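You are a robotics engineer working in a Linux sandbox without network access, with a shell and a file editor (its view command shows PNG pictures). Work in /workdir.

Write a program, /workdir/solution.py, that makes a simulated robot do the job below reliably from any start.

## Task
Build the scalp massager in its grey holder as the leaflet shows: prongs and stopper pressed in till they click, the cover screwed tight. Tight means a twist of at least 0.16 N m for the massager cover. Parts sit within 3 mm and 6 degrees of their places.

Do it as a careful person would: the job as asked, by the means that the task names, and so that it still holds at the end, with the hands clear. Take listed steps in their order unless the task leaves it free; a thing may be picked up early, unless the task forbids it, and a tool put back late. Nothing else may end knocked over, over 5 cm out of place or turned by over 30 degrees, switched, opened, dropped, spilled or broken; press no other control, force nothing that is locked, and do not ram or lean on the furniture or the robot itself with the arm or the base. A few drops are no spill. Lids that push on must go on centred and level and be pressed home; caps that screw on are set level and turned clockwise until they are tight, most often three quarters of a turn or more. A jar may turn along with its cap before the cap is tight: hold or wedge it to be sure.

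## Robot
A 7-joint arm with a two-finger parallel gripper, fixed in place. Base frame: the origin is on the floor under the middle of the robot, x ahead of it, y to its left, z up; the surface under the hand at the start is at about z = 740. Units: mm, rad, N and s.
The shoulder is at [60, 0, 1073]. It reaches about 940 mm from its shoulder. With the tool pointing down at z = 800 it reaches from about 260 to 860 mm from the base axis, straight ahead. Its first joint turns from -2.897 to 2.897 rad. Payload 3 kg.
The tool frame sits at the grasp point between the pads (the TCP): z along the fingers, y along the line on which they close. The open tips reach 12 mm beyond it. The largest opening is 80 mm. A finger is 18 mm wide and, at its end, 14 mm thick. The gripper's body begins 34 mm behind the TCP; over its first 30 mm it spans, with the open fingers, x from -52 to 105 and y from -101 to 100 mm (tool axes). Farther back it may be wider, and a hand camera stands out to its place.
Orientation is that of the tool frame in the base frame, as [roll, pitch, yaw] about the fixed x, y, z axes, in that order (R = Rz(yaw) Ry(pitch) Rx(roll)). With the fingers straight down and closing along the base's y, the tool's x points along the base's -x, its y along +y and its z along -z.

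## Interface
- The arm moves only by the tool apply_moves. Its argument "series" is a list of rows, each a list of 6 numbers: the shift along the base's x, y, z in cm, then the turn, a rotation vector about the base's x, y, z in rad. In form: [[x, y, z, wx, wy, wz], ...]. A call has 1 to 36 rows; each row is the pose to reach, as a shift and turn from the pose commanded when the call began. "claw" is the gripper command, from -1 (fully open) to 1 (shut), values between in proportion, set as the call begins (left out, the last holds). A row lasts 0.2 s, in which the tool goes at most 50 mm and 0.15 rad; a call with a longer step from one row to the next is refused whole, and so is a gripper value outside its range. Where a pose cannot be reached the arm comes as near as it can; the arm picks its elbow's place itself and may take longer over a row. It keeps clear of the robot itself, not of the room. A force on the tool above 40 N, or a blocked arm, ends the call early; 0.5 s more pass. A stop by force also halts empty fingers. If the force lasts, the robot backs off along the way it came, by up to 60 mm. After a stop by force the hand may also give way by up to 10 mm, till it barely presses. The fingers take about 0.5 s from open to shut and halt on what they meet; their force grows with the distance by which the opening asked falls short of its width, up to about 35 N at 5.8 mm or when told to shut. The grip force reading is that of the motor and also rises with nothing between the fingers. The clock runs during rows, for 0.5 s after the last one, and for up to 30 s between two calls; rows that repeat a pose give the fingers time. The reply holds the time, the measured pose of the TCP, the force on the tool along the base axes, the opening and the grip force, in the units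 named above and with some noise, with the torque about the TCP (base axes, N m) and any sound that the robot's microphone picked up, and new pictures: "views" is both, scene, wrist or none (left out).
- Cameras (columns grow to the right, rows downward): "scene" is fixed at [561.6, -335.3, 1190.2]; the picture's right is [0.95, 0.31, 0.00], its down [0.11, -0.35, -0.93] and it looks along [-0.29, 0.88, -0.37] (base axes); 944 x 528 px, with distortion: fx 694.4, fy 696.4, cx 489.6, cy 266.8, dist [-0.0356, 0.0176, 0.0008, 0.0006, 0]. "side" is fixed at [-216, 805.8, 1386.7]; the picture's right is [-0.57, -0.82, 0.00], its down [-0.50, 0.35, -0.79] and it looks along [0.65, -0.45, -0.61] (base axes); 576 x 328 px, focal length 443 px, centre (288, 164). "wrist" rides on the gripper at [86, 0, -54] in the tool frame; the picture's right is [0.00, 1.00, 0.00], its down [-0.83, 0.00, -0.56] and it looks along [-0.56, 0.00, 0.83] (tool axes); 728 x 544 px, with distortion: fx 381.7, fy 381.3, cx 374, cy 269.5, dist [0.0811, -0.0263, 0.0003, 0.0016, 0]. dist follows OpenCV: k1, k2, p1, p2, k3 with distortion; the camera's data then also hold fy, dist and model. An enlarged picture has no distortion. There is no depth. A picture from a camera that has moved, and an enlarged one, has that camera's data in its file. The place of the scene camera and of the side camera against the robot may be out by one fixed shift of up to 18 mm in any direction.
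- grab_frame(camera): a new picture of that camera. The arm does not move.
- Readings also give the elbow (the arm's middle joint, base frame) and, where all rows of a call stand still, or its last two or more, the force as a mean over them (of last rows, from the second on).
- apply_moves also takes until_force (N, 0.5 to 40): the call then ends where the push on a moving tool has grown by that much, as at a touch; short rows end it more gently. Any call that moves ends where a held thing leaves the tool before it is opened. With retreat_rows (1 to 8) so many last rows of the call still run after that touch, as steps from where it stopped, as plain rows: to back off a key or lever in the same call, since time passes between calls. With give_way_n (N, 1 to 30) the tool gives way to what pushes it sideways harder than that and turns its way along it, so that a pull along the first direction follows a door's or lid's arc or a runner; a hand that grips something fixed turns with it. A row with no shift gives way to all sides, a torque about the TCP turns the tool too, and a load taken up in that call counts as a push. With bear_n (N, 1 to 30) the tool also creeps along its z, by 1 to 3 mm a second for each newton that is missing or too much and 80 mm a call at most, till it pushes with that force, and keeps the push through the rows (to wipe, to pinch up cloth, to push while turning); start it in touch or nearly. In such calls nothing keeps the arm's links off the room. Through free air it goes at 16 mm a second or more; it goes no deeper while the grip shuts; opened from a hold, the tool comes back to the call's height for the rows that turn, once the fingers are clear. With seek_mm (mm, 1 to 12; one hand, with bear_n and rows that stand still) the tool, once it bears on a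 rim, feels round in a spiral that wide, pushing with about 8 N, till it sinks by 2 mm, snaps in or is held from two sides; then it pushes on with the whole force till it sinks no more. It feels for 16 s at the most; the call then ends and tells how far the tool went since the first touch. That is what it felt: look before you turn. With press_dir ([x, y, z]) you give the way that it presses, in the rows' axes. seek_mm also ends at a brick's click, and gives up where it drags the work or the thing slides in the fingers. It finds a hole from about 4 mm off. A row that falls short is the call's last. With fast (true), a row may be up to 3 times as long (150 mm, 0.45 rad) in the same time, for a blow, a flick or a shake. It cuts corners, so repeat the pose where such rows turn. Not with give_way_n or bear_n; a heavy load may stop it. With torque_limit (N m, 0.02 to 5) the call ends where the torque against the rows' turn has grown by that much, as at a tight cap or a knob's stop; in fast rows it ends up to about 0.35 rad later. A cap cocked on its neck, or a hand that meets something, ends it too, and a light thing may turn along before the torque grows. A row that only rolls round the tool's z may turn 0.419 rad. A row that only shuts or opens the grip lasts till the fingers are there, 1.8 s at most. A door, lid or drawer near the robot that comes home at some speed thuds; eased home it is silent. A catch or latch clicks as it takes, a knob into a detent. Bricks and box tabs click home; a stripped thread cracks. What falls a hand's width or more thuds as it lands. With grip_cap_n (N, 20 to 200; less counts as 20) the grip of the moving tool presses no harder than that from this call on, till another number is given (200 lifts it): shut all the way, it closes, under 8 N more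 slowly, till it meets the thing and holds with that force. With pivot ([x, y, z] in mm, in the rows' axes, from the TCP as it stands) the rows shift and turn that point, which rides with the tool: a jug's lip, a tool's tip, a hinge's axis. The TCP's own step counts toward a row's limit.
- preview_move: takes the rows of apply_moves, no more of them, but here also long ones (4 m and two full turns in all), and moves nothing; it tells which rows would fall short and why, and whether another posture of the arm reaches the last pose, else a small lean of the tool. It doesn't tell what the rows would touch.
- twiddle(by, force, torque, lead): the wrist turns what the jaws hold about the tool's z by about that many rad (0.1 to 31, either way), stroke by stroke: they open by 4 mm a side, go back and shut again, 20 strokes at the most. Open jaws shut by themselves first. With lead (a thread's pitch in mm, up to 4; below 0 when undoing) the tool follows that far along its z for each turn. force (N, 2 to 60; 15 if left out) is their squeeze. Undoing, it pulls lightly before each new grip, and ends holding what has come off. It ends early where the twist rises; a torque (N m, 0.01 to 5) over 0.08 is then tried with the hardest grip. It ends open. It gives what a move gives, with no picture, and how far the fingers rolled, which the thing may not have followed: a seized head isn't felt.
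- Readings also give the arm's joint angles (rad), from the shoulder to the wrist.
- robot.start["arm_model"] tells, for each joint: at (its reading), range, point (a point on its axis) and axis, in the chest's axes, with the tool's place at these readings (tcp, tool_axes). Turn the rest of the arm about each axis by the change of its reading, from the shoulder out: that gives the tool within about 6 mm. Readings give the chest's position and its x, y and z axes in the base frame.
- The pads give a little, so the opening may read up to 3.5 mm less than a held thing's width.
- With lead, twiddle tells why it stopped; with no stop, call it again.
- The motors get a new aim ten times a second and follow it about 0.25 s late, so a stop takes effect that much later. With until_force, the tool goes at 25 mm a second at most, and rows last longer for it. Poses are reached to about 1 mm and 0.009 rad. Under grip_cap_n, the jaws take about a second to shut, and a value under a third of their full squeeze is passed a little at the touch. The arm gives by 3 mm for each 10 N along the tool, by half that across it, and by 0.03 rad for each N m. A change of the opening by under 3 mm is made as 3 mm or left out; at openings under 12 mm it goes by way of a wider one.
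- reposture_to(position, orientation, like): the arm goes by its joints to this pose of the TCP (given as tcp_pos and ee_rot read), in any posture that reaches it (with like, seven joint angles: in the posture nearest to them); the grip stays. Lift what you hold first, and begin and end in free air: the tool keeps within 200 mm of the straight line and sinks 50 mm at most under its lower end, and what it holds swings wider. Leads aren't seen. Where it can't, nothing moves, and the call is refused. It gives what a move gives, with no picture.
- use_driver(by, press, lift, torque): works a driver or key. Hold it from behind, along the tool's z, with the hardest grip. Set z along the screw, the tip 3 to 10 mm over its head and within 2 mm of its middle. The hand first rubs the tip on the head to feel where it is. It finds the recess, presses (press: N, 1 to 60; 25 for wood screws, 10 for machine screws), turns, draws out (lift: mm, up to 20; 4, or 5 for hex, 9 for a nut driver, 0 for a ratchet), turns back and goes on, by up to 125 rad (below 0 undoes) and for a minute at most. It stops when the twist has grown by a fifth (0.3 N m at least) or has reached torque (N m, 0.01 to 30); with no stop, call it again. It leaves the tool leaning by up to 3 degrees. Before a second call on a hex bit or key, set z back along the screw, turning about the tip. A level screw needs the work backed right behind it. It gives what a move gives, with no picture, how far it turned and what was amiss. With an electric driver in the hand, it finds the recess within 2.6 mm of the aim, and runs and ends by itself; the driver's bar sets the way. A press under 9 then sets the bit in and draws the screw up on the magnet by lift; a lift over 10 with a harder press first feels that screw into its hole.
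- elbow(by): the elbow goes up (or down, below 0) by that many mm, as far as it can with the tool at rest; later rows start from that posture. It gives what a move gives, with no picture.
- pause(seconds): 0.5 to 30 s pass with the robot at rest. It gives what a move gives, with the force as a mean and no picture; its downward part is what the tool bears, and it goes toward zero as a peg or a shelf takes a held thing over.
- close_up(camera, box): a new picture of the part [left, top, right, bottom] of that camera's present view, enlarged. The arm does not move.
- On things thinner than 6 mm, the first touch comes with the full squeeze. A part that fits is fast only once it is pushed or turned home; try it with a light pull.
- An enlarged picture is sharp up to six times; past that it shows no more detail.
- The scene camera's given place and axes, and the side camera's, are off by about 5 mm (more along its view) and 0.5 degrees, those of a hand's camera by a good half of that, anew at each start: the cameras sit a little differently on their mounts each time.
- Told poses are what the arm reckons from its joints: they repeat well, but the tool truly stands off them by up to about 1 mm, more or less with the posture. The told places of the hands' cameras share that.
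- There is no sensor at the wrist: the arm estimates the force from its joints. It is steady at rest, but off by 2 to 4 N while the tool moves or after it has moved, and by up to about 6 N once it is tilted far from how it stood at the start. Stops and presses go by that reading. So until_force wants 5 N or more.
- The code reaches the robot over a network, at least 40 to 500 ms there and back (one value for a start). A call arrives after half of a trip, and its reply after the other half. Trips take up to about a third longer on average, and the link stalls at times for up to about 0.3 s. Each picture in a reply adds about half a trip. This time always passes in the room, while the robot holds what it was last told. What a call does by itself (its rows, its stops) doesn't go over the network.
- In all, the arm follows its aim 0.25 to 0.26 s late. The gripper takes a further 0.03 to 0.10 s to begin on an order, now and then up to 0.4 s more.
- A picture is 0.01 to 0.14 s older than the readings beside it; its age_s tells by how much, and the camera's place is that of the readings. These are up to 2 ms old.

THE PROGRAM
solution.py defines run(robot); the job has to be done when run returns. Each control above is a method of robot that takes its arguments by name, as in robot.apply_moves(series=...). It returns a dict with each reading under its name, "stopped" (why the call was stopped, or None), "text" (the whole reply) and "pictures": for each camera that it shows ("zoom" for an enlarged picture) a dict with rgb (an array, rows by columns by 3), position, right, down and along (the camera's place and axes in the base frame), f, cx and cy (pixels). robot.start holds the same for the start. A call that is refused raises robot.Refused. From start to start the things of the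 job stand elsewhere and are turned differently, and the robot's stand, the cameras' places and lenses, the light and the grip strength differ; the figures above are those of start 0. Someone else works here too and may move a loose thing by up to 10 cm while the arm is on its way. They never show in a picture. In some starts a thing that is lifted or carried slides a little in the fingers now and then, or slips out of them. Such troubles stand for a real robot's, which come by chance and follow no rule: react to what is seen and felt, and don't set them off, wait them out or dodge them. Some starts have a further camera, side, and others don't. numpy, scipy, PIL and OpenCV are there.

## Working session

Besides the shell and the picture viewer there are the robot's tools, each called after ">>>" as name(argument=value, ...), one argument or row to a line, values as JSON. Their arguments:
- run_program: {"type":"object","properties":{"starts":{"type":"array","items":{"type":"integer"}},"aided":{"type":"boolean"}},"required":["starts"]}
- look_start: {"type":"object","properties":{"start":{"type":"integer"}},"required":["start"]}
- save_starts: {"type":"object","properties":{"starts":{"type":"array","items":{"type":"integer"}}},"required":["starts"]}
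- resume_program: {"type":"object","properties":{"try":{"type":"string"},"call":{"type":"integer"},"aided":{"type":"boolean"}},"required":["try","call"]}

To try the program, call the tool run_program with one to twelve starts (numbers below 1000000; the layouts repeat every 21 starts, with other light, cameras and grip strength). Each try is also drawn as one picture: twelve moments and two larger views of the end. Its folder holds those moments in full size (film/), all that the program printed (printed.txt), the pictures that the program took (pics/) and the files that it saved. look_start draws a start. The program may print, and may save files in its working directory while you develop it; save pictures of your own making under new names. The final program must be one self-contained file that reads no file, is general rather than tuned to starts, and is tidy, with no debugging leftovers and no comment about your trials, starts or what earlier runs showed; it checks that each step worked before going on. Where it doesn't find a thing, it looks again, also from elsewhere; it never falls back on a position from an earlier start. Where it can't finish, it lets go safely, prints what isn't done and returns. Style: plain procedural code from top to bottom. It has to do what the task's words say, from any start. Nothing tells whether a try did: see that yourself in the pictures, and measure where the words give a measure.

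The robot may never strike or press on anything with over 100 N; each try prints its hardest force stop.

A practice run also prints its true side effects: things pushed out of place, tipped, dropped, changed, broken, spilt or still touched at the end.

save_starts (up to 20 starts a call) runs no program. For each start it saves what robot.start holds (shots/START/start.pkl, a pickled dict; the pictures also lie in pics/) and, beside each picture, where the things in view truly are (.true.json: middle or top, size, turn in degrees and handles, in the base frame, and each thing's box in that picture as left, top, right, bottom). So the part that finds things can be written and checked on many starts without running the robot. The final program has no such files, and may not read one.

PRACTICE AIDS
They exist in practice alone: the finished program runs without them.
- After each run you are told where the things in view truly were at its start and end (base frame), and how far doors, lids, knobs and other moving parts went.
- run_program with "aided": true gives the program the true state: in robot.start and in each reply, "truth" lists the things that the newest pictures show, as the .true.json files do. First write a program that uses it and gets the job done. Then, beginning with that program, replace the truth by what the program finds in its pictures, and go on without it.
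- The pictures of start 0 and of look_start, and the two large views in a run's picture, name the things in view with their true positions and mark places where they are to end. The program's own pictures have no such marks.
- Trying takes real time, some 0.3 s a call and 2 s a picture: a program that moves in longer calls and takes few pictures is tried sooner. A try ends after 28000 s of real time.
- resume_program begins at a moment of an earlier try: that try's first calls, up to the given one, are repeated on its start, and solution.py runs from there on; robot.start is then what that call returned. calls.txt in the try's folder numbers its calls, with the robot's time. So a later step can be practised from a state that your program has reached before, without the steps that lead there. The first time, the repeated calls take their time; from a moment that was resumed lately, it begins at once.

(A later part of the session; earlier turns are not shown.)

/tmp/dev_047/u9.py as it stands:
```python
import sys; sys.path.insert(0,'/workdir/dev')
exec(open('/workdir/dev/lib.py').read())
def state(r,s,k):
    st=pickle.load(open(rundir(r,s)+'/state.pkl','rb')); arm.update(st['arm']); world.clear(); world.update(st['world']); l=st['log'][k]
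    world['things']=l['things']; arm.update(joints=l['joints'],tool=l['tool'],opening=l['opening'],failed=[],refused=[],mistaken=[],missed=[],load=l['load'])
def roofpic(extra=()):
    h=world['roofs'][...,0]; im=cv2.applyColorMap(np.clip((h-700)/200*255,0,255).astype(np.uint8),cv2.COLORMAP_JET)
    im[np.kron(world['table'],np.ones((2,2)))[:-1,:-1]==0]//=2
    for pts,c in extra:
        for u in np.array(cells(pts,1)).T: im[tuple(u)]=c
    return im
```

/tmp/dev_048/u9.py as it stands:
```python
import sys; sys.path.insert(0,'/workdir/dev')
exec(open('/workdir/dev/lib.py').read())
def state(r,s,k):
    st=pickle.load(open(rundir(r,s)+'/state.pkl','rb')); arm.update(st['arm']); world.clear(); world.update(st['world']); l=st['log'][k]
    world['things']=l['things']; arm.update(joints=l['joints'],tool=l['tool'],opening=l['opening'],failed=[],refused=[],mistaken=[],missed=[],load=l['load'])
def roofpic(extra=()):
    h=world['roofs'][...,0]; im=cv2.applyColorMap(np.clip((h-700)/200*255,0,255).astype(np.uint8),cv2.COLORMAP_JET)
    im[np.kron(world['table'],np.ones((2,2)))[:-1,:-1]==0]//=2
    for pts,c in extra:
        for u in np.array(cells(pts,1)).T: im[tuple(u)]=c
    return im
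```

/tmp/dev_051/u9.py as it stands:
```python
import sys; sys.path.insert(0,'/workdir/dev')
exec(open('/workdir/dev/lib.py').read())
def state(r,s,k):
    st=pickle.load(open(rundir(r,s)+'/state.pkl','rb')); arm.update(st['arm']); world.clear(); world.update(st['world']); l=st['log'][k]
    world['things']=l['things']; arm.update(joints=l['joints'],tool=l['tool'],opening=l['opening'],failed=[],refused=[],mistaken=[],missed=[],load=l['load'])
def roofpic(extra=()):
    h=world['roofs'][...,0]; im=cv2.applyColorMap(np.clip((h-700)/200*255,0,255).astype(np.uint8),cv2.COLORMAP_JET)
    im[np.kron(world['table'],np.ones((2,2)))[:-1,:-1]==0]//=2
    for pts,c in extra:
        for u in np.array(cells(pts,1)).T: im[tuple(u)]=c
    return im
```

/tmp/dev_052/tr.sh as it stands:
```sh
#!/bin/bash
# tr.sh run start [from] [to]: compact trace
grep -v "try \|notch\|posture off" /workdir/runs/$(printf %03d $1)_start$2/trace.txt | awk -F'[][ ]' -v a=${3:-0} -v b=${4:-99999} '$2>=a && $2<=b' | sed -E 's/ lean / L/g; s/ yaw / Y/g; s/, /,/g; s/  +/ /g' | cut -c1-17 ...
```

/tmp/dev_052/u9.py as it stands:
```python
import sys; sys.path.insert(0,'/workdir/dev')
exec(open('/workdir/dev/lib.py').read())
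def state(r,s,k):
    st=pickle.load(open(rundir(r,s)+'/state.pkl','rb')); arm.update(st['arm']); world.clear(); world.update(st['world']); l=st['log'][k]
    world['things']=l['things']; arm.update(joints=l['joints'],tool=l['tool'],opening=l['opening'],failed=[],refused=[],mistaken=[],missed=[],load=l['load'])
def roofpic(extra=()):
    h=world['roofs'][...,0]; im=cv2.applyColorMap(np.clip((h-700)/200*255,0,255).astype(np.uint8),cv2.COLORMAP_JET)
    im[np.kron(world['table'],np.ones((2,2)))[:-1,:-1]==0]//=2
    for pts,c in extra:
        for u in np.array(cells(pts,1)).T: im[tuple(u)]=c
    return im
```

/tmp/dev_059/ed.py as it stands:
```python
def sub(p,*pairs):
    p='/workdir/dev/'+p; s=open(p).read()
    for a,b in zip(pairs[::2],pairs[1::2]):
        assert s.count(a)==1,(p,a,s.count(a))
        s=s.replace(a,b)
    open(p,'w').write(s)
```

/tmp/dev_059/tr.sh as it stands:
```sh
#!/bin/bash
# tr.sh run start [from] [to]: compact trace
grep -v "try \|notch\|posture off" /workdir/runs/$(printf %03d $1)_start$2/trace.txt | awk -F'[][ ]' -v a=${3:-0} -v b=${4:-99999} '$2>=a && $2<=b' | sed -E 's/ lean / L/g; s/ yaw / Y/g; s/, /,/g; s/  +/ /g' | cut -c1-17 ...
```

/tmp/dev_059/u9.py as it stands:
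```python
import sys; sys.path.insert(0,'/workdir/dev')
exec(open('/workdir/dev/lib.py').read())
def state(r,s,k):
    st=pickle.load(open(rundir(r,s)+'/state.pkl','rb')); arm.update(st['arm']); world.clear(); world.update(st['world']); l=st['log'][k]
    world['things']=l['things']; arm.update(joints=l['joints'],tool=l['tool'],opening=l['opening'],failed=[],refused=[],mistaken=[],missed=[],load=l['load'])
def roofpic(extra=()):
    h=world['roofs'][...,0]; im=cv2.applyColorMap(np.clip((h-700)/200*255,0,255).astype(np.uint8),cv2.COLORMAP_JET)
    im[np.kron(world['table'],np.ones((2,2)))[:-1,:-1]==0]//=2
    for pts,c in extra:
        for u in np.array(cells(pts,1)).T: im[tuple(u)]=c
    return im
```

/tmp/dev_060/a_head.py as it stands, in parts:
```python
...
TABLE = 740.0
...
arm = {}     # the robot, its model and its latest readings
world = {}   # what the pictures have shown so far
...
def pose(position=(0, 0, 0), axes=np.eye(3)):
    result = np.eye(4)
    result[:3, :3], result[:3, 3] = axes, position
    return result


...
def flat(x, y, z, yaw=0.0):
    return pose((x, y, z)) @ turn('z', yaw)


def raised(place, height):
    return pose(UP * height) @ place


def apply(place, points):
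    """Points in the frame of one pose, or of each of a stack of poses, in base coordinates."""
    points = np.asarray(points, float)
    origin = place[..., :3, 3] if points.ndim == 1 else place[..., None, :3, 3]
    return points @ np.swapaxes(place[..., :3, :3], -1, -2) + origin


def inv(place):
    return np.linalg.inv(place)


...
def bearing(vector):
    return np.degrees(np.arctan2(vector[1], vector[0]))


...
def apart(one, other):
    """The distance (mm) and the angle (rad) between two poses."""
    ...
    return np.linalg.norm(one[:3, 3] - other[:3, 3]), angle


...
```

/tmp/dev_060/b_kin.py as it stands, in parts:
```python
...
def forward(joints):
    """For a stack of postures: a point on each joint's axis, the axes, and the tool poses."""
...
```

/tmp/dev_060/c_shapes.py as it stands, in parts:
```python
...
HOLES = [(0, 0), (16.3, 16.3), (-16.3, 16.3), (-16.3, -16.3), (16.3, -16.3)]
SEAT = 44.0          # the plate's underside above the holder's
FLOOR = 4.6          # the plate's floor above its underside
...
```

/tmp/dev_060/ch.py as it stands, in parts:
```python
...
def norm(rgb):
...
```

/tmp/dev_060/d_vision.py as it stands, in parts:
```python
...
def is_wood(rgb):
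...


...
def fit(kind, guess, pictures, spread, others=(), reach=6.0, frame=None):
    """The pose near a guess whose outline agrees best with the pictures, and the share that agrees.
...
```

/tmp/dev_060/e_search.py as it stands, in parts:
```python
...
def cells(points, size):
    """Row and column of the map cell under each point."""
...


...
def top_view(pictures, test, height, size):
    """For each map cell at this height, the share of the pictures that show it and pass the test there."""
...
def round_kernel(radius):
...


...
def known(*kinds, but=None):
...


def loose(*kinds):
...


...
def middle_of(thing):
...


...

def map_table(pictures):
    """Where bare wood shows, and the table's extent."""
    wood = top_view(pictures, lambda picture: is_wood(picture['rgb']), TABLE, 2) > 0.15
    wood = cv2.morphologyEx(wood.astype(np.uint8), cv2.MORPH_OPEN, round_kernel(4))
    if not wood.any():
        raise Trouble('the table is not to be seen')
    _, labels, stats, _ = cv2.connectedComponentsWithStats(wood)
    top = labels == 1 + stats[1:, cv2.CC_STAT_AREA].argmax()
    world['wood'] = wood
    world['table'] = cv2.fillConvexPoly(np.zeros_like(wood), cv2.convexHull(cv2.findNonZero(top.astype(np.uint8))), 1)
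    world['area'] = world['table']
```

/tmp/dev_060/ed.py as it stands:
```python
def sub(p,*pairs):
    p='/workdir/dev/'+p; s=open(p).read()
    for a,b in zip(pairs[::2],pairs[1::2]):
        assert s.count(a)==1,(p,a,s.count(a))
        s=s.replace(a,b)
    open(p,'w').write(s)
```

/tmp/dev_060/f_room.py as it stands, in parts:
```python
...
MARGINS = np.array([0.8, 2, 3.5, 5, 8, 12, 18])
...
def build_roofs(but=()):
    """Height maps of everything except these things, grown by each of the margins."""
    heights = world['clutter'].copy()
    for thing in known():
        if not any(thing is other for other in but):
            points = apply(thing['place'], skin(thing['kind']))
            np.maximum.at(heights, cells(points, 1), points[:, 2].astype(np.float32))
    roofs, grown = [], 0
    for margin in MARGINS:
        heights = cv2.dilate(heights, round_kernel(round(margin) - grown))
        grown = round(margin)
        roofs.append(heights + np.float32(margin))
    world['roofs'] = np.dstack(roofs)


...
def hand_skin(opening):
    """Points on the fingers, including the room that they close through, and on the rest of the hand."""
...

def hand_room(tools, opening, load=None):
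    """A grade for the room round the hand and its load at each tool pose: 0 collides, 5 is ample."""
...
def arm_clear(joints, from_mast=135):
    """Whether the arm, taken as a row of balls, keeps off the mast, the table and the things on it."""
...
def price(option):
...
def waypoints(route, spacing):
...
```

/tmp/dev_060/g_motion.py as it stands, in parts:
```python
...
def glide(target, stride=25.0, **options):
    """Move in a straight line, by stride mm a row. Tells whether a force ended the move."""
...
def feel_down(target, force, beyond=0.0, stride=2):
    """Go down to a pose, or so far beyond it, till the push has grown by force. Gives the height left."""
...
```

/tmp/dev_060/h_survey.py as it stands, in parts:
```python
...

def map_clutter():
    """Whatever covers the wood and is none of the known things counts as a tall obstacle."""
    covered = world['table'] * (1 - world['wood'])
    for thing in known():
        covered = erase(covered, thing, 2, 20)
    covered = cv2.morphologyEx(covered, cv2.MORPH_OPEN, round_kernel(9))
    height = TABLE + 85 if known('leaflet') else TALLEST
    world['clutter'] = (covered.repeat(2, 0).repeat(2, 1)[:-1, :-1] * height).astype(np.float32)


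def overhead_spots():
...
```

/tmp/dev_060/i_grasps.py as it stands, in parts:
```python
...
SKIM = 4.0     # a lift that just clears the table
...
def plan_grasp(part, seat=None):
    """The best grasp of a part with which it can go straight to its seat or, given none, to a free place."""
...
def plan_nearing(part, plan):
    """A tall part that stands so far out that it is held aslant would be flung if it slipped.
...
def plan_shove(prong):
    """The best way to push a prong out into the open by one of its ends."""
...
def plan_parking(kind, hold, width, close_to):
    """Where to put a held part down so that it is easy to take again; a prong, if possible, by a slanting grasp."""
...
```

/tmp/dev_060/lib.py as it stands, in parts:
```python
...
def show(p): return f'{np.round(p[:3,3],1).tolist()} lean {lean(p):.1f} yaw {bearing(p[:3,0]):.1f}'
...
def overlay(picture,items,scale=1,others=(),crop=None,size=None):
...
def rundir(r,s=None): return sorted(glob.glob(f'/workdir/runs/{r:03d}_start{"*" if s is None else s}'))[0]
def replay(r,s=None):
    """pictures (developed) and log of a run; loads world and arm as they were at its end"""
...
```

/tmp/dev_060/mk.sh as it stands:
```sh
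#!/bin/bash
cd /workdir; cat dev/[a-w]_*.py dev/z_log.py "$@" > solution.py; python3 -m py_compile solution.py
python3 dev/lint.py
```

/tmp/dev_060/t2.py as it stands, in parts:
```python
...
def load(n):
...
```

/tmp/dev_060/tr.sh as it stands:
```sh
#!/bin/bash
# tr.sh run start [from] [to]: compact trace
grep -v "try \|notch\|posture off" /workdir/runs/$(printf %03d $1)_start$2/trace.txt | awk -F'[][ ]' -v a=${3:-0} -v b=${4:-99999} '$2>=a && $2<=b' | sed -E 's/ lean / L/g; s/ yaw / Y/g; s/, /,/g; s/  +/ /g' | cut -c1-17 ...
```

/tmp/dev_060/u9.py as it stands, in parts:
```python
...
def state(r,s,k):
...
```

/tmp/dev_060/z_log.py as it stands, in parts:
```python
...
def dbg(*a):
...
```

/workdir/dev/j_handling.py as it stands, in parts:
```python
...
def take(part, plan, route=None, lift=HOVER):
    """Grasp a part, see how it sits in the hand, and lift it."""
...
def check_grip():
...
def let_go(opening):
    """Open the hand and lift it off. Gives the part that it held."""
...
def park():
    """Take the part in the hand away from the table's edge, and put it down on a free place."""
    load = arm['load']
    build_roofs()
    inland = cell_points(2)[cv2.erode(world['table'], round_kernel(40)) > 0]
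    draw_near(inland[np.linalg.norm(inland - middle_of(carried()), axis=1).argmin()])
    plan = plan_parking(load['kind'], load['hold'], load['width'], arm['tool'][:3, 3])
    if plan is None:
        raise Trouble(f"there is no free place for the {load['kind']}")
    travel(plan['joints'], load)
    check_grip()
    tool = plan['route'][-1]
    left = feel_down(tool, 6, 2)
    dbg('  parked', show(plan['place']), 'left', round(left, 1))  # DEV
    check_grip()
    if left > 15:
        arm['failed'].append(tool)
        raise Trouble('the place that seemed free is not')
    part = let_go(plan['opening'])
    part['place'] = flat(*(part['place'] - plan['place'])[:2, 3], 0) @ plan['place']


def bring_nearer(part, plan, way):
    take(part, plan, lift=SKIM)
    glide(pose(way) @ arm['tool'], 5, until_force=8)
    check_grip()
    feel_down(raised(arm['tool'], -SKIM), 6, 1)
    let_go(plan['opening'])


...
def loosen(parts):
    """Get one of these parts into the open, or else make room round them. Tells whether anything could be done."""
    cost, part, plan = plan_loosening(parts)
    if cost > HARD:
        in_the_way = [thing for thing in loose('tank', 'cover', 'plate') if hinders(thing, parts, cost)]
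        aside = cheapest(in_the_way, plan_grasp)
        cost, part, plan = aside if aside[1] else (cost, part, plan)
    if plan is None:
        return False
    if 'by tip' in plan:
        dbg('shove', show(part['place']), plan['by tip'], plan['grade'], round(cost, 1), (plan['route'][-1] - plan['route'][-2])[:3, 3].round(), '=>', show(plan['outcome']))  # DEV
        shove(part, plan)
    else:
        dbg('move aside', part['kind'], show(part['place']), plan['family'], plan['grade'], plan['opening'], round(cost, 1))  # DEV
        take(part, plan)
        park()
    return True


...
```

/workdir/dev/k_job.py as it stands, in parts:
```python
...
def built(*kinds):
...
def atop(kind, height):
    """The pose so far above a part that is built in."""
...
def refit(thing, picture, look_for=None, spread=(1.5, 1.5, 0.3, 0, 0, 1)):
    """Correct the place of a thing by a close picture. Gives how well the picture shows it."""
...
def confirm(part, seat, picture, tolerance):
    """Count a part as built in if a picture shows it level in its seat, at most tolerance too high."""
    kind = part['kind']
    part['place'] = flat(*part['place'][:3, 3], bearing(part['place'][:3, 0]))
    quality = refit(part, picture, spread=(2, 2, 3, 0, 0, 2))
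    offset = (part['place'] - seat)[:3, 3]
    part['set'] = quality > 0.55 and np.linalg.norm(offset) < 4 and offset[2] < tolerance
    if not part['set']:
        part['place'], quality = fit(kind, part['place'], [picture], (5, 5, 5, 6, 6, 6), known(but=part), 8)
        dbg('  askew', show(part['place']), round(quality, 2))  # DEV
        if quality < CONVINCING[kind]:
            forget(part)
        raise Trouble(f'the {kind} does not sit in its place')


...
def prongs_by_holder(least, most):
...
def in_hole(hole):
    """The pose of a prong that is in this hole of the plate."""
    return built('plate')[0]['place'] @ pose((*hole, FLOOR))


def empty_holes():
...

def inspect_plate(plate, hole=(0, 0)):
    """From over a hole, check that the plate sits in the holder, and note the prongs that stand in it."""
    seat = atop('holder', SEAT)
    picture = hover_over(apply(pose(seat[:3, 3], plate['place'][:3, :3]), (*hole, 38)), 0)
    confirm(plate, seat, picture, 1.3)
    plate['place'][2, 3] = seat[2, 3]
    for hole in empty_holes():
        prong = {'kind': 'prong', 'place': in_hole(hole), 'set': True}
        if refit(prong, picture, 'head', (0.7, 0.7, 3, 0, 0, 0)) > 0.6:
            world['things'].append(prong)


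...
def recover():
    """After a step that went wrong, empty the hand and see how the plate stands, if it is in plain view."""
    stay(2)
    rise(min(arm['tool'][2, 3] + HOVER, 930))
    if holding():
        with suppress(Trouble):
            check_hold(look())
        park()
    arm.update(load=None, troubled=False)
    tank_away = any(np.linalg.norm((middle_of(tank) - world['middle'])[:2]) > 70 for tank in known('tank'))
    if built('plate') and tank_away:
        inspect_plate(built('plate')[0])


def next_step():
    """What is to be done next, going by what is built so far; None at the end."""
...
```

View /tmp/m.png

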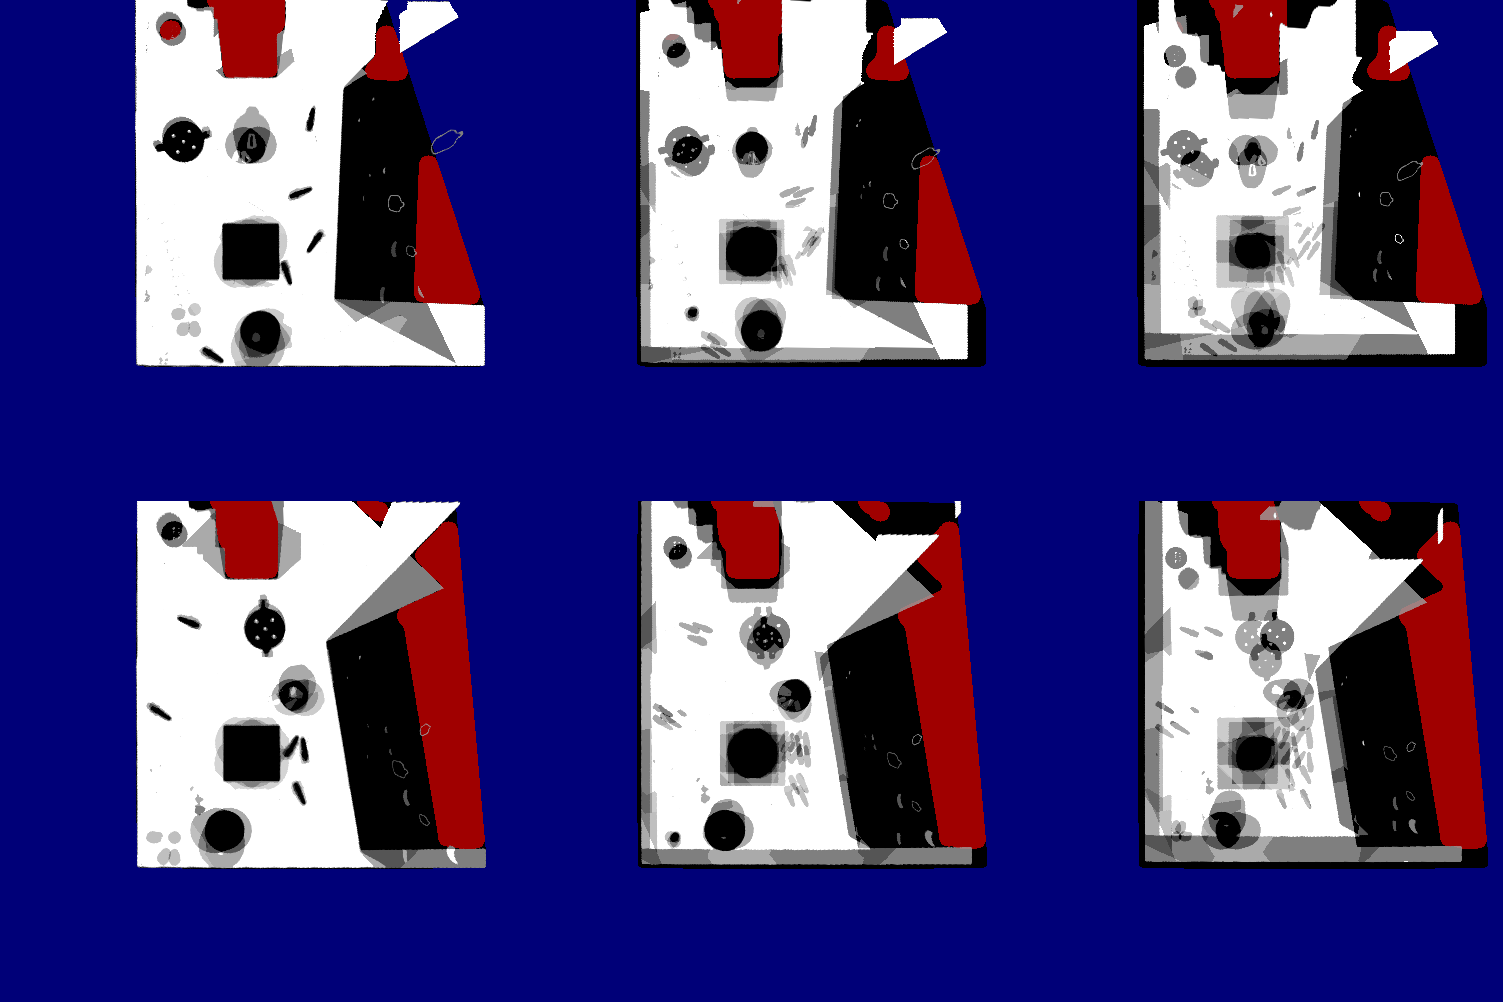

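```bash
cd /workdir; cat > /tmp/t22.py <<'P'
exec(open('/workdir/dev/u9.py').read())
def tell(p):
    t=time.time(); g=plan_grasp(p); s=plan_shove(p)
    print(show(p['place']),'| grasp',g and (g['family'],int(g['grade']),round(price(g),1)),'| shove',s and (s['by tip'],int(s['grade']),round(price(s),1),(s['route'][-1]-s['route'][-2])[:2,3].round(),show(s['outcome'])),round(time.time()-t))
    return g,s
if __name__=='__main__':
  for r,s,k in ((60,222,15),(60,243,14),(60,201,15)):
    state(r,s,k)
    print([(t['kind'],t['place'][:2,3].round()) for t in loose()])
    for p in prongs_by_holder(30,130): tell(p)
P
python3 /tmp/t22.py; dev/tr.sh 60 243 0 130 | grep "shove\|aside\|hover\|TROUB\|fetch"
```

```text
[('block', array([601., 367.])), ('tank', array([373., 511.])), ('plate', array([361., 376.])), ('stopper', array([700., 393.])), ('prong', array([324., 629.])), ('prong', array([466., 603.])), ('prong', array([781., 429.])), ('prong', array([556., 640.])), ('prong', array([612., 596.])), ('cover', array([458., 410.]))]
[612.4, 595.7, 747.0] lean 83.1 yaw 156.2 | grasp ('lengthwise', 3, 11.3) | shove (False, 3, np.float64(19.3), array([33., 15.]), '[629.4, 600.9, 747.0] lean 83.1 yaw 92.5') 7
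[('block', array([601., 368.])), ('cover', array([739., 531.])), ('tank', array([373., 512.])), ('plate', array([361., 377.])), ('stopper', array([700., 394.])), ('prong', array([555., 641.])), ('prong', array([465., 604.])), ('prong', array([324., 630.])), ('prong', array([781., 431.]))]
[555.4, 640.8, 747.0] lean 83.1 yaw 147.2 | grasp ('lengthwise', 3, 11.3) | shove (False, 4, np.float64(14.0), array([21.,  6.]), '[565.5, 640.6, 747.0] lean 83.1 yaw 118.2') 2
[('block', array([602., 367.])), ('tank', array([374., 510.])), ('plate', array([362., 375.])), ('stopper', array([701., 393.])), ('prong', array([556., 639.])), ('prong', array([782., 429.])), ('prong', array([326., 628.])), ('prong', array([467., 603.])), ('prong', array([614., 588.])), ('cover', array([458., 411.]))]
[556.1, 639.4, 747.0] lean 83.1 yaw 147.1 | grasp ('lengthwise', 3, 11.3) | shove (False, 4, np.float64(14.2), array([21.,  6.]), '[566.2, 639.2, 747.0] lean 83.1 yaw 118.1') 2
[613.7, 587.7, 747.0] lean 83.1 yaw 179.4 | grasp ('lengthwise', 1, 15.3) | shove (True, 2, np.float64(23.3), array([-64.,   1.]), '[553.7, 588.3, 747.0] lean 83.1 yaw 179.4') 37
[27 p10] shove [616.0,580.3,747.0] L83.1 Y-161.0 False 1 23.1 [-31. 27. 0.] => [592.6,590.4,747.0] L83.1 Y151.3
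[32 p11] hover prong [616.0,580.3,747.0] L83.1 Y-161.0 -> [616.7,579.7,747.0] L83.1 Y-161.0 0.93
[44 p12] shove [614.7,598.8,747.0] L83.1 Y167.9 False 2 21.9 [-44. -19. 0.] => [587.1,592.7,747.0] L83.1 Y-162.8
[47 p13] hover prong [614.7,598.8,747.0] L83.1 Y167.9 -> [614.3,599.0,747.0] L83.1 Y168.4 0.97
[58 p14] shove [601.7,574.6,747.0] L83.1 Y-176.4 True 1 26.8 [-34. 4. 0.] => [572.0,582.7,747.0] L83.1 Y173.7
[62 p15] hover prong [601.7,574.6,747.0] L83.1 Y-176.4 -> [601.6,573.9,747.0] L83.1 Y-175.7 0.94
[75 p16] shove [574.4,574.9,747.0] L83.1 Y-172.2 True 3 15.9 [-64. 2. 0.] => [514.2,582.0,747.0] L83.1 Y177.8
[78 p17] hover prong [574.4,574.9,747.0] L83.1 Y-172.2 -> [573.8,574.3,747.0] L83.1 Y-171.9 0.85
[90 p18] shove [550.9,566.8,751.0] L74.3 Y-143.7 False 2 18.0 [24. 27. 0.] => [569.3,590.9,747.0] L83.1 Y-131.9
[93 p19] hover prong [550.9,566.8,751.0] L74.3 Y-143.7 -> [550.8,566.5,751.8] L72.5 Y-142.8 0.77
[108 p22] fetch plate [361.3,377.0,739.7] L0.0 Y105.9 (0,0) 5 28
[112 p23] hover plate [361.3,377.0,739.7] L0.0 Y105.9 -> [361.0,377.2,739.4] L0.0 Y105.7 0.97
```

```bash
cd /workdir; cat > /tmp/t23.py <<'P'
exec(open('/workdir/dev/u9.py').read())
P=replay(60,222); p=P[52]; world['things']=p['log']['things']; arm['load']=None
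plate=known('plate')[0]; seat=atop('holder',SEAT); print(show(seat),show(plate['place']))
a,q=fit('plate',plate['place'],[p],(2,2,3,0,0,2),known(but=plate),4); print(show(a),q)
b=a.copy(); b[2,3]=seat[2,3]; b,q=fit('plate',b,[p],(2,2,0,0,0,2),known(but=plate),4); print(show(b),q)
c=flat(*seat[:3,3],bearing(a[:3,0])); c,q=fit('plate',c,[p],(2,2,3,0,0,2),known(but=plate),4); print(show(c),q)
cv2.imwrite('/tmp/m.png',np.hstack([overlay(p,[('plate',x)],crop=1.15,size=500,others=known(but=plate)) for x in (a,b,c)]))
P
python3 /tmp/t23.py; grep -h "refit plate" runs/05[12]_*/trace.txt runs/060*/trace.txt | python3 -c "
import sys,re,numpy as np
z=[];q=[]
for l in sys.stdin:
    m=re.findall(r'-> \[([^\]]*)\].* ([0-9.]+)$',l.strip())[0]; z.append(float(m[0].split(',')[2])); q.append(float(m[1]))
print(len(z),np.percentile(z,[0,1,5,50,95,99,100]),np.percentile(q,[0,1,5,50]))"; sed -n '/^def fit(/,/^def [a-z_]*(.*):$/p' dev/d_vision.py | head -40
```

```text
[579.7, 510.2, 784.0] lean 0.0 yaw -0.1 [581.6, 510.7, 784.5] lean 0.0 yaw 0.4
[583.6, 512.1, 782.0] lean 0.0 yaw 0.7 0.7351351351351352
[581.0, 511.0, 784.0] lean 0.0 yaw 0.6 0.6424870466321243
[582.0, 511.5, 783.2] lean 0.0 yaw 0.6 0.7068062827225131
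294 [782.    782.793 783.265 784.1   784.7   785.    785.1  ] [0.06   0.4686 0.58   0.83  ]
def fit(kind, guess, pictures, spread, others=(), reach=6.0, frame=None):
    """The pose near a guess whose outline agrees best with the pictures, and the share that agrees.

    spread: how far the guess may be off, along (mm) and about (degrees) the axes of the frame, which
    are those of the base through the thing's origin unless given.
    """
    frame = pose(guess[:3, 3]) if frame is None else frame
    done = np.zeros(6)
    for reach in np.geomspace(reach, 1.2, 4 + int(reach / 4)):
        moved = frame @ nudge(done)
        found = [edges(kind, moved @ inv(frame) @ guess, picture, others, reach) for picture in pictures]
        matches = [(leverage(points, out, moved), offsets, sizes) for points, out, offsets, sizes in found]
        done = done + robust_step(matches, np.array(spread, float), done, reach)
    place = frame @ nudge(done) @ inv(frame) @ guess
    return place, agreement(kind, place, pictures, others)


def agreement(kind, place, pictures, others=(), least=0.6):
```

View /tmp/m.png

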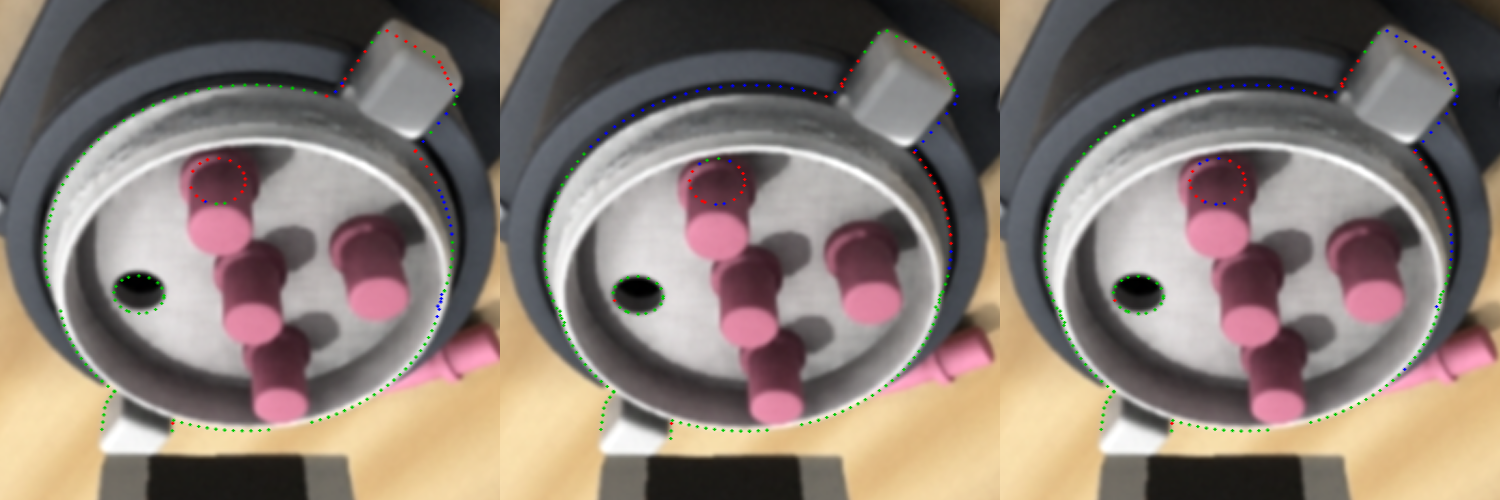

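```bash
cd /workdir; python3 - <<'P'
exec(open('/workdir/dev/ed.py').read())
sub('k_job.py',
"""    quality = refit(part, picture, spread=(2, 2, 3, 0, 0, 2))
    offset""",
"""    quality = refit(part, picture, spread=(2, 2, 3, 0, 0, 2))
    if kind == 'plate' and part['place'][2, 3] < seat[2, 3] - 1:   # it can't be; one picture shows distance poorly
        part['place'][2, 3] = seat[2, 3]
        quality = refit(part, picture, spread=(2, 2, 0, 0, 0, 2))
    offset""",
"""    return built('plate')[0]['place'] @ pose((*hole, FLOOR))""",
"""    return known('plate')[0]['place'] @ pose((*hole, FLOOR))""",
"""def inspect_plate(plate, hole=(0, 0)):""",
"""def note_prongs(picture):
    \"\"\"Add the prongs that a picture shows standing in the plate to the known ones.\"\"\"
    for hole in empty_holes() if known('plate') else []:
        prong = {'kind': 'prong', 'place': in_hole(hole), 'set': True}
        if len(known('prong')) < len(HOLES) and refit(prong, picture, 'head', (0.7, 0.7, 3, 0, 0, 0)) > 0.6:
            world['things'].append(prong)


def inspect_plate(plate, hole=(0, 0)):""",
"""    confirm(plate, seat, picture, 1.3)
    plate['place'][2, 3] = seat[2, 3]
    for hole in empty_holes():
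        prong = {'kind': 'prong', 'place': in_hole(hole), 'set': True}
        if refit(prong, picture, 'head', (0.7, 0.7, 3, 0, 0, 0)) > 0.6:
            world['things'].append(prong)
""",
"""    try:
        confirm(plate, seat, picture, 1.3)
        plate['place'][2, 3] = seat[2, 3]
    finally:
        note_prongs(picture)
""",
"""    tank_away = any(np.linalg.norm((middle_of(tank) - world['middle'])[:2]) > 70 for tank in known('tank'))
    if built('plate') and tank_away:
        inspect_plate(built('plate')[0])
""",
"""    tank_away = any(np.linalg.norm((middle_of(tank) - world['middle'])[:2]) > 70 for tank in known('tank'))
    for plate in known('plate'):
        if tank_away and apart(plate['place'], atop('holder', SEAT))[0] < 8:
            with suppress(Trouble):
                inspect_plate(plate)
""")
sub('j_handling.py',
"""def bring_nearer(part, plan, way):
    take(part, plan, lift=SKIM)
    glide(pose(way) @ arm['tool'], 5, until_force=8)
    check_grip()
    feel_down(raised(arm['tool'], -SKIM), 6, 1)
    let_go(plan['opening'])
""",
"""def pick_up(part, plan):
    \"\"\"Take a part, or only skim it nearer if it stands far out. Tells whether it is in the hand.\"\"\"
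    way = plan_nearing(part, plan)
    if way is None:
        take(part, plan)
        return True
    dbg('nearer', part['kind'], way.round())  # DEV
    take(part, plan, lift=SKIM)
    glide(pose(way) @ arm['tool'], 5, until_force=8)
    check_grip()
    feel_down(raised(arm['tool'], -SKIM), 6, 1)
    let_go(plan['opening'])
    return False
""",
"""    else:
        dbg('move aside', part['kind'], show(part['place']), plan['family'], plan['grade'], plan['opening'], round(cost, 1))  # DEV
        take(part, plan)
        park()
""",
"""    elif pick_up(part, plan):
        dbg('move aside', part['kind'], show(part['place']), plan['family'], plan['grade'], plan['opening'], round(cost, 1))  # DEV
        park()
""",
"""        if plan is None:
            if not loosen(loose(kind)):
                break
        elif (way := plan_nearing(part, plan)) is not None:
            dbg('nearer', kind, show(part['place']), plan['family'], way.round())  # DEV
            bring_nearer(part, plan, way)
        else:
            dbg('fetch', kind, show(part['place']), plan['family'], plan['grade'], plan['opening'])  # DEV
            return take(part, plan)
""",
"""        plan and dbg('fetch', kind, show(part['place']), plan['family'], plan['grade'], plan['opening'])  # DEV
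        if plan and pick_up(part, plan):
            return
        if plan is None and not loosen(loose(kind)):
            break
""")
sub('f_room.py',
"""    \"\"\"Height maps of everything except these things, grown by each of the margins.\"\"\"""",
"""    \"\"\"Height maps of everything except these things, grown by each of the margins; the wider ones allow for eaves.\"\"\"""",
"""    for margin in MARGINS:
        heights = cv2.dilate""",
"""    for margin in MARGINS:
        if margin >= 5:
            heights = np.maximum(heights, world['eaves'])
        heights = cv2.dilate""")
sub('h_survey.py',
"""    \"\"\"Whatever covers the wood and is none of the known things counts as a tall obstacle.\"\"\"""",
"""    \"\"\"Whatever covers the wood and is none of the known things counts as a tall obstacle, which may overhang.\"\"\"""",
"""[:-1, :-1] * height).astype(np.float32)
""",
"""[:-1, :-1] * height).astype(np.float32)
    world['eaves'] = cv2.dilate(world['clutter'], round_kernel(40))
""")
P
git -C /workdir status 2>/dev/null | head -1; grep -n "def apart" -A6 dev/a_head.py; dev/mk.sh
cat > /tmp/t24.py <<'P'
exec(open('/workdir/dev/u9.py').read())
import re
seen={}
for d in sorted(glob.glob('/workdir/runs/0[456]*_start*/state.pkl')):
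    r,s=map(int,re.findall(r'runs/(\d+)_start(\d+)',d)[0])
    if r in (49,50) or 53<=r<=58 or r<44: continue
    seen[s%21]=(r,s)
for L in sorted(seen):
    if L%2!=int(sys.argv[1]): continue
    r,s=seen[L]
    st=pickle.load(open(rundir(r,s)+'/state.pkl','rb')); k=next(i for i,l in enumerate(st['log']) if 'review' in l['by'])
    state(r,s,k); e=cv2.dilate(world['clutter'],round_kernel(40)); dist=cv2.distanceTransform((world['clutter']==0).astype(np.uint8),cv2.DIST_L2,5)
    out=[]
    for p in loose('plate','tank','cover','prong','stopper'):
        dd=dist[cells(middle_of(p),1)]
        if dd>170: continue
        res=[]
        for ev in (e*0,e):
            world['eaves']=ev; g=plan_grasp(p); res.append(g and (g['family'],int(g['grade']),round(float(price(g)),1)))
        if res[0]!=res[1]: out.append((p['kind'],int(dd),*res))
    print(L,r,s,out,flush=True)
P
(python3 /tmp/t24.py 0 > /tmp/o0.txt 2>&1 & python3 /tmp/t24.py 1 > /tmp/o1.txt 2>&1; wait); sort -n /tmp/o0.txt /tmp/o1.txt
```

```text
70:def apart(one, other):
71-    """The distance (mm) and the angle (rad) between two poses."""
72-    angle = Rotation.from_matrix(one[:3, :3] @ other[:3, :3].T).magnitude()
73-    return np.linalg.norm(one[:3, 3] - other[:3, 3]), angle
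74-
75-
76-def lean(place):
0 46 42 [('prong', 93, ((1, 0), 5, 1.0), ((1, -14), 5, 4.1))]
1 52 106 [('plate', 134, ((0, 0), 5, 0.0), ((0, 0), 4, 1.0))]
2 45 44 []
3 52 45 []
4 51 67 [('tank', 57, (0, 5, 0.9), (0, 3, 2.9)), ('prong', 137, ((1, -14), 3, 5.9), ('lengthwise', 4, 6.0))]
5 45 47 [('plate', 142, ((0, 0), 5, 0.0), ((0, 0), 4, 1.0))]
6 51 69 [('tank', 57, (15, 5, 2.8), (15, 3, 4.8))]
7 52 49 [('plate', 97, ((0, 0), 5, 0.0), ((0, 15), 5, 1.9))]
8 60 113 [('plate', 101, ((0, 0), 5, 0.0), ((0, 0), 3, 2.0)), ('prong', 120, ((1, 38), 4, 2.0), ('lengthwise', 5, 5.0))]
9 52 93 []
10 46 31 [('tank', 123, (15, 5, 2.8), (30, 5, 4.7))]
11 52 53 []
12 60 243 [('prong', 117, ('lengthwise', 5, 5.0), ('lengthwise', 3, 7.0))]
13 51 76 []
14 51 77 []
15 44 36 []
16 52 58 [('plate', 102, ((0, 0), 4, 1.0), ((0, 0), 3, 2.0))]
17 60 101 []
18 52 60 []
19 52 103 []
20 52 20 [('tank', 111, (15, 4, 3.8), (-30, 5, 4.7))]
```

```bash
cd /workdir; python3 - <<'P'
exec(open('/workdir/dev/ed.py').read())
sub('h_survey.py',
"""def map_clutter():""","""def map_clutter(pictures):""",
"""    world['clutter'] = (covered.repeat(2, 0).repeat(2, 1)[:-1, :-1] * height).astype(np.float32)
    world['eaves'] = cv2.dilate(world['clutter'], round_kernel(40))
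""",
"""    eaves = cv2.dilate(covered, round_kernel(23)) * ~wood_seen(pictures, TABLE + 70)
    for name, mask in (('clutter', covered), ('eaves', eaves)):
        world[name] = (mask.repeat(2, 0).repeat(2, 1)[:-1, :-1] * height).astype(np.float32)
""",
"    map_clutter()\n","    map_clutter(pictures)\n")
sub('e_search.py',
"""def map_table(pictures):
    \"\"\"Where bare wood shows, and the table's extent.\"\"\"
    wood = top_view(pictures, lambda picture: is_wood(picture['rgb']), TABLE, 2) > 0.15
    wood = cv2.morphologyEx(wood.astype(np.uint8), cv2.MORPH_OPEN, round_kernel(4))
""",
"""def wood_seen(pictures, height):
    \"\"\"The map cells at this height through which bare wood shows.\"\"\"
    return top_view(pictures, lambda picture: is_wood(picture['rgb']), height, 2) > 0.15


def map_table(pictures):
    \"\"\"Where bare wood shows, and the table's extent.\"\"\"
    wood = cv2.morphologyEx(wood_seen(pictures, TABLE).astype(np.uint8), cv2.MORPH_OPEN, round_kernel(4))
""")
P
dev/mk.sh
python3 - <<'P'
s=open('/tmp/t24.py').read()
s=s.replace("    state(r,s,k); e=cv2.dilate(world['clutter'],round_kernel(40));","    P=replay(r,s); j=next(i for i,l in enumerate(st['log']) if l['by'][-2]=='survey'); pics=P[j-2:j+4]; state(r,s,k); map_clutter(pics); e=world['eaves']; cv2.imwrite(f'/tmp/eav{L:02d}.png',cv2.resize(np.dstack([(e>0)*255,(world['clutter']>0)*255,np.kron(world['table'],np.ones((2,2)))[:-1,:-1]*80]).astype(np.uint8),(200,200)));")
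open('/tmp/t24.py','w').write(s)
P
(python3 /tmp/t24.py 0 > /tmp/o0.txt 2>&1 & python3 /tmp/t24.py 1 > /tmp/o1.txt 2>&1; wait); sort -n /tmp/o0.txt /tmp/o1.txt | grep -v "\[\]"; python3 -c "
import cv2,glob,numpy as np
i=[cv2.imread(f) for f in sorted(glob.glob('/tmp/eav*.png'))]
cv2.imwrite('/tmp/m.png',np.vstack([np.hstack(i[k:k+7]) for k in (0,7,14)]))"
```

```text
0 46 42 [('prong', 93, ((1, 0), 5, 1.0), ((1, -14), 4, 3.2))]
1 52 106 [('plate', 134, ((0, 0), 5, 0.0), ((0, 0), 4, 1.0))]
4 51 67 [('tank', 57, (0, 5, 0.9), (0, 3, 2.9)), ('prong', 137, ((1, -14), 3, 5.9), ('lengthwise', 4, 6.0))]
6 51 69 [('tank', 57, (15, 5, 2.8), (15, 3, 4.8))]
8 60 113 [('plate', 101, ((0, 0), 5, 0.0), ((0, 0), 4, 1.0)), ('prong', 120, ((1, 38), 4, 2.0), ((1, 0), 4, 2.0))]
16 52 58 [('plate', 102, ((0, 0), 4, 1.0), ((0, 15), 4, 2.9))]
20 52 20 [('tank', 111, (15, 4, 3.8), (-30, 5, 4.7))]
```

View /tmp/m.png

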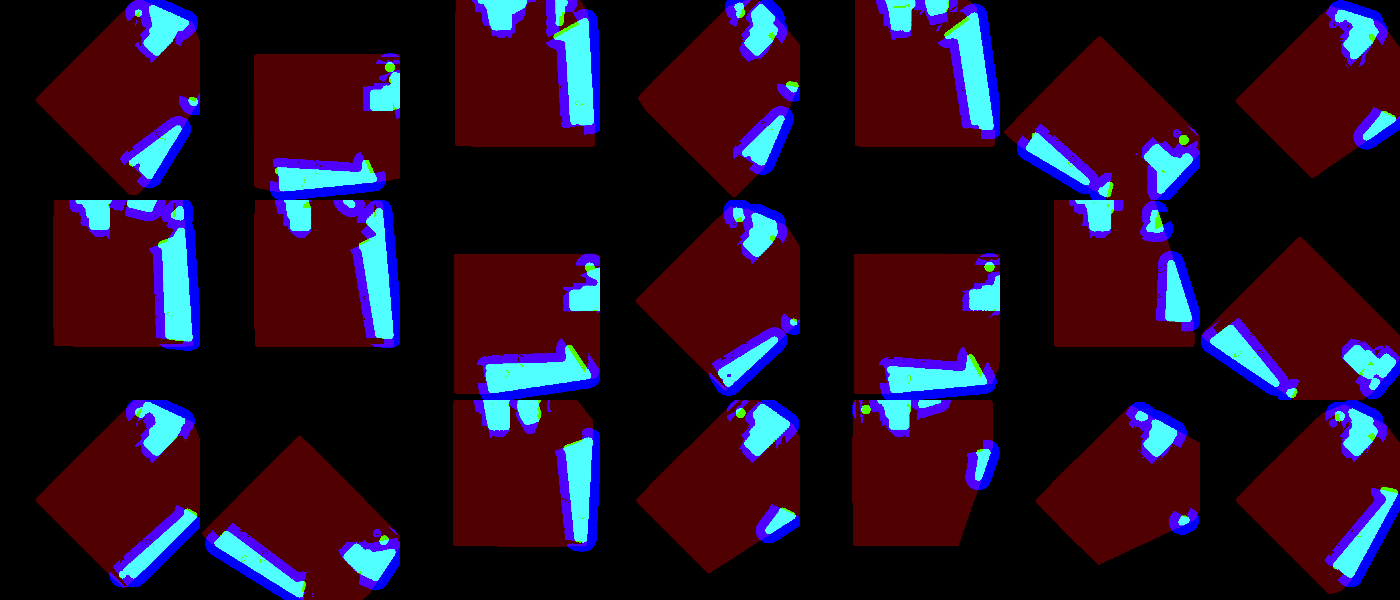

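```bash
cd /workdir; cat > /tmp/t25.py <<'P'
exec(open('/workdir/dev/u9.py').read())
P=replay(60,201); pics=P[1:7]; state(60,201,10); map_clutter(pics); e=world['eaves']
state(60,201,73); world['eaves']=e; p=loose('prong'); build_roofs(but=p); print('old grasp grade', hand_room(waypoints([raised(arm['tool'],45),arm['tool']],6),25).min())
state(60,201,72); world['eaves']=e; g=plan_grasp(loose('prong')[0],in_hole(empty_holes()[0])@pose((0,0,40))); print(g and (g['family'],g['grade']))
state(60,180,12); map_clutter(pics); c=loose('cover')[0]; g=plan_grasp(c); print(g['family'],plan_nearing(c,g))
P
python3 /tmp/t25.py; rm -rf /tmp/dev_061; cp -r dev /tmp/dev_061
```

```text
old grasp grade 2
((1, 38), np.int64(2))
30 [-49.49747468 -49.49747468   0.        ]
```

```bash
cd /workdir; cat > /tmp/t25.py <<'P'
exec(open('/workdir/dev/u9.py').read())
P=replay(60,201); pics=P[1:7]; state(60,201,10); map_clutter(pics); e=world['eaves']
state(60,201,69); p=loose('prong')[0]
for ev in (0*e,e):
    world['eaves']=ev; g=plan_grasp(p,in_hole(empty_holes()[0])@pose((0,0,40))); print(g and (g['family'],g['grade'],g['joints'].round(2)))
    if not ev.any(): old=g
build_roofs(but=[p]); print('old', hand_room(waypoints(old['route'],6),25), arm_clear(old['joints'][None]))
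pts,ax,tools=forward(old['joints'][None]); print(pts[0].round(), tools[0].round(2))
b=apply(tools[0],hand_skin(25)[1]); m=(b[:,0]<240)&(b[:,1]>400); print(b[m][b[m][:,2].argmin()] if m.any() else None)
state(60,201,68); world['eaves']=e; 
pl=[t for t in P[67]['log']['things'] if t['kind']=='prong' and not t['set']][0]['place']; hold=inv(arm['tool'])@pl
for ev in (0*e,e):
    world['eaves']=ev; build_roofs(); k=plan_parking('prong',hold,13.2,arm['tool'][:3,3]); print(show(k['place']),k['grade'],k['route'][-1][:3,1].round(2))
    if not ev.any(): oldk=k
print(hand_room(waypoints(oldk['route'],6),25))
cv2.imwrite('/tmp/m.png',np.hstack([cv2.imread(P[i]['file'])[:, :, :] for i in (66,69,71)])[::1,::1][:, :, :])
P
python3 /tmp/t25.py; python3 -c "
import cv2
a=cv2.imread('/tmp/m.png'); cv2.imwrite('/tmp/m.png',cv2.resize(a,None,fx=.65,fy=.65))"
```

```text
((1, 38), np.int64(4), array([-0.38,  1.04,  1.  ,  2.36, -2.28,  0.22, -2.22]))
((-1, 32), np.int64(2), array([ 0.19,  0.59,  0.67,  2.65, -0.18, -0.37, -0.69]))
old [4 4 4 3 3 2 1 1 1] [ True]
[[  60.   -0. 1073.]
 [  60.   -0. 1073.]
 [ 313. -101. 1233.]
 [ 360.  -45. 1194.]
 [ 373.  247.  932.]
 [ 373.  247.  932.]
 [ 303.  355.  881.]] [[ 0.0000e+00  1.0000e+00  0.0000e+00  3.0253e+02]
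 [ 7.9000e-01 -0.0000e+00  6.2000e-01  4.1682e+02]
 [ 6.2000e-01  0.0000e+00 -7.9000e-01  8.0170e+02]
 [ 0.0000e+00  0.0000e+00  0.0000e+00  1.0000e+00]]
[202.52798057 402.59049321 833.72724384]
[302.5, 419.4, 746.9] lean 83.0 yaw -90.0 3 [ 1.  0. -0.]
[318.5, 615.4, 746.9] lean 83.0 yaw 90.0 5 [-1. -0. -0.]
[2 1 1 1 1 1 1 1 1]
```

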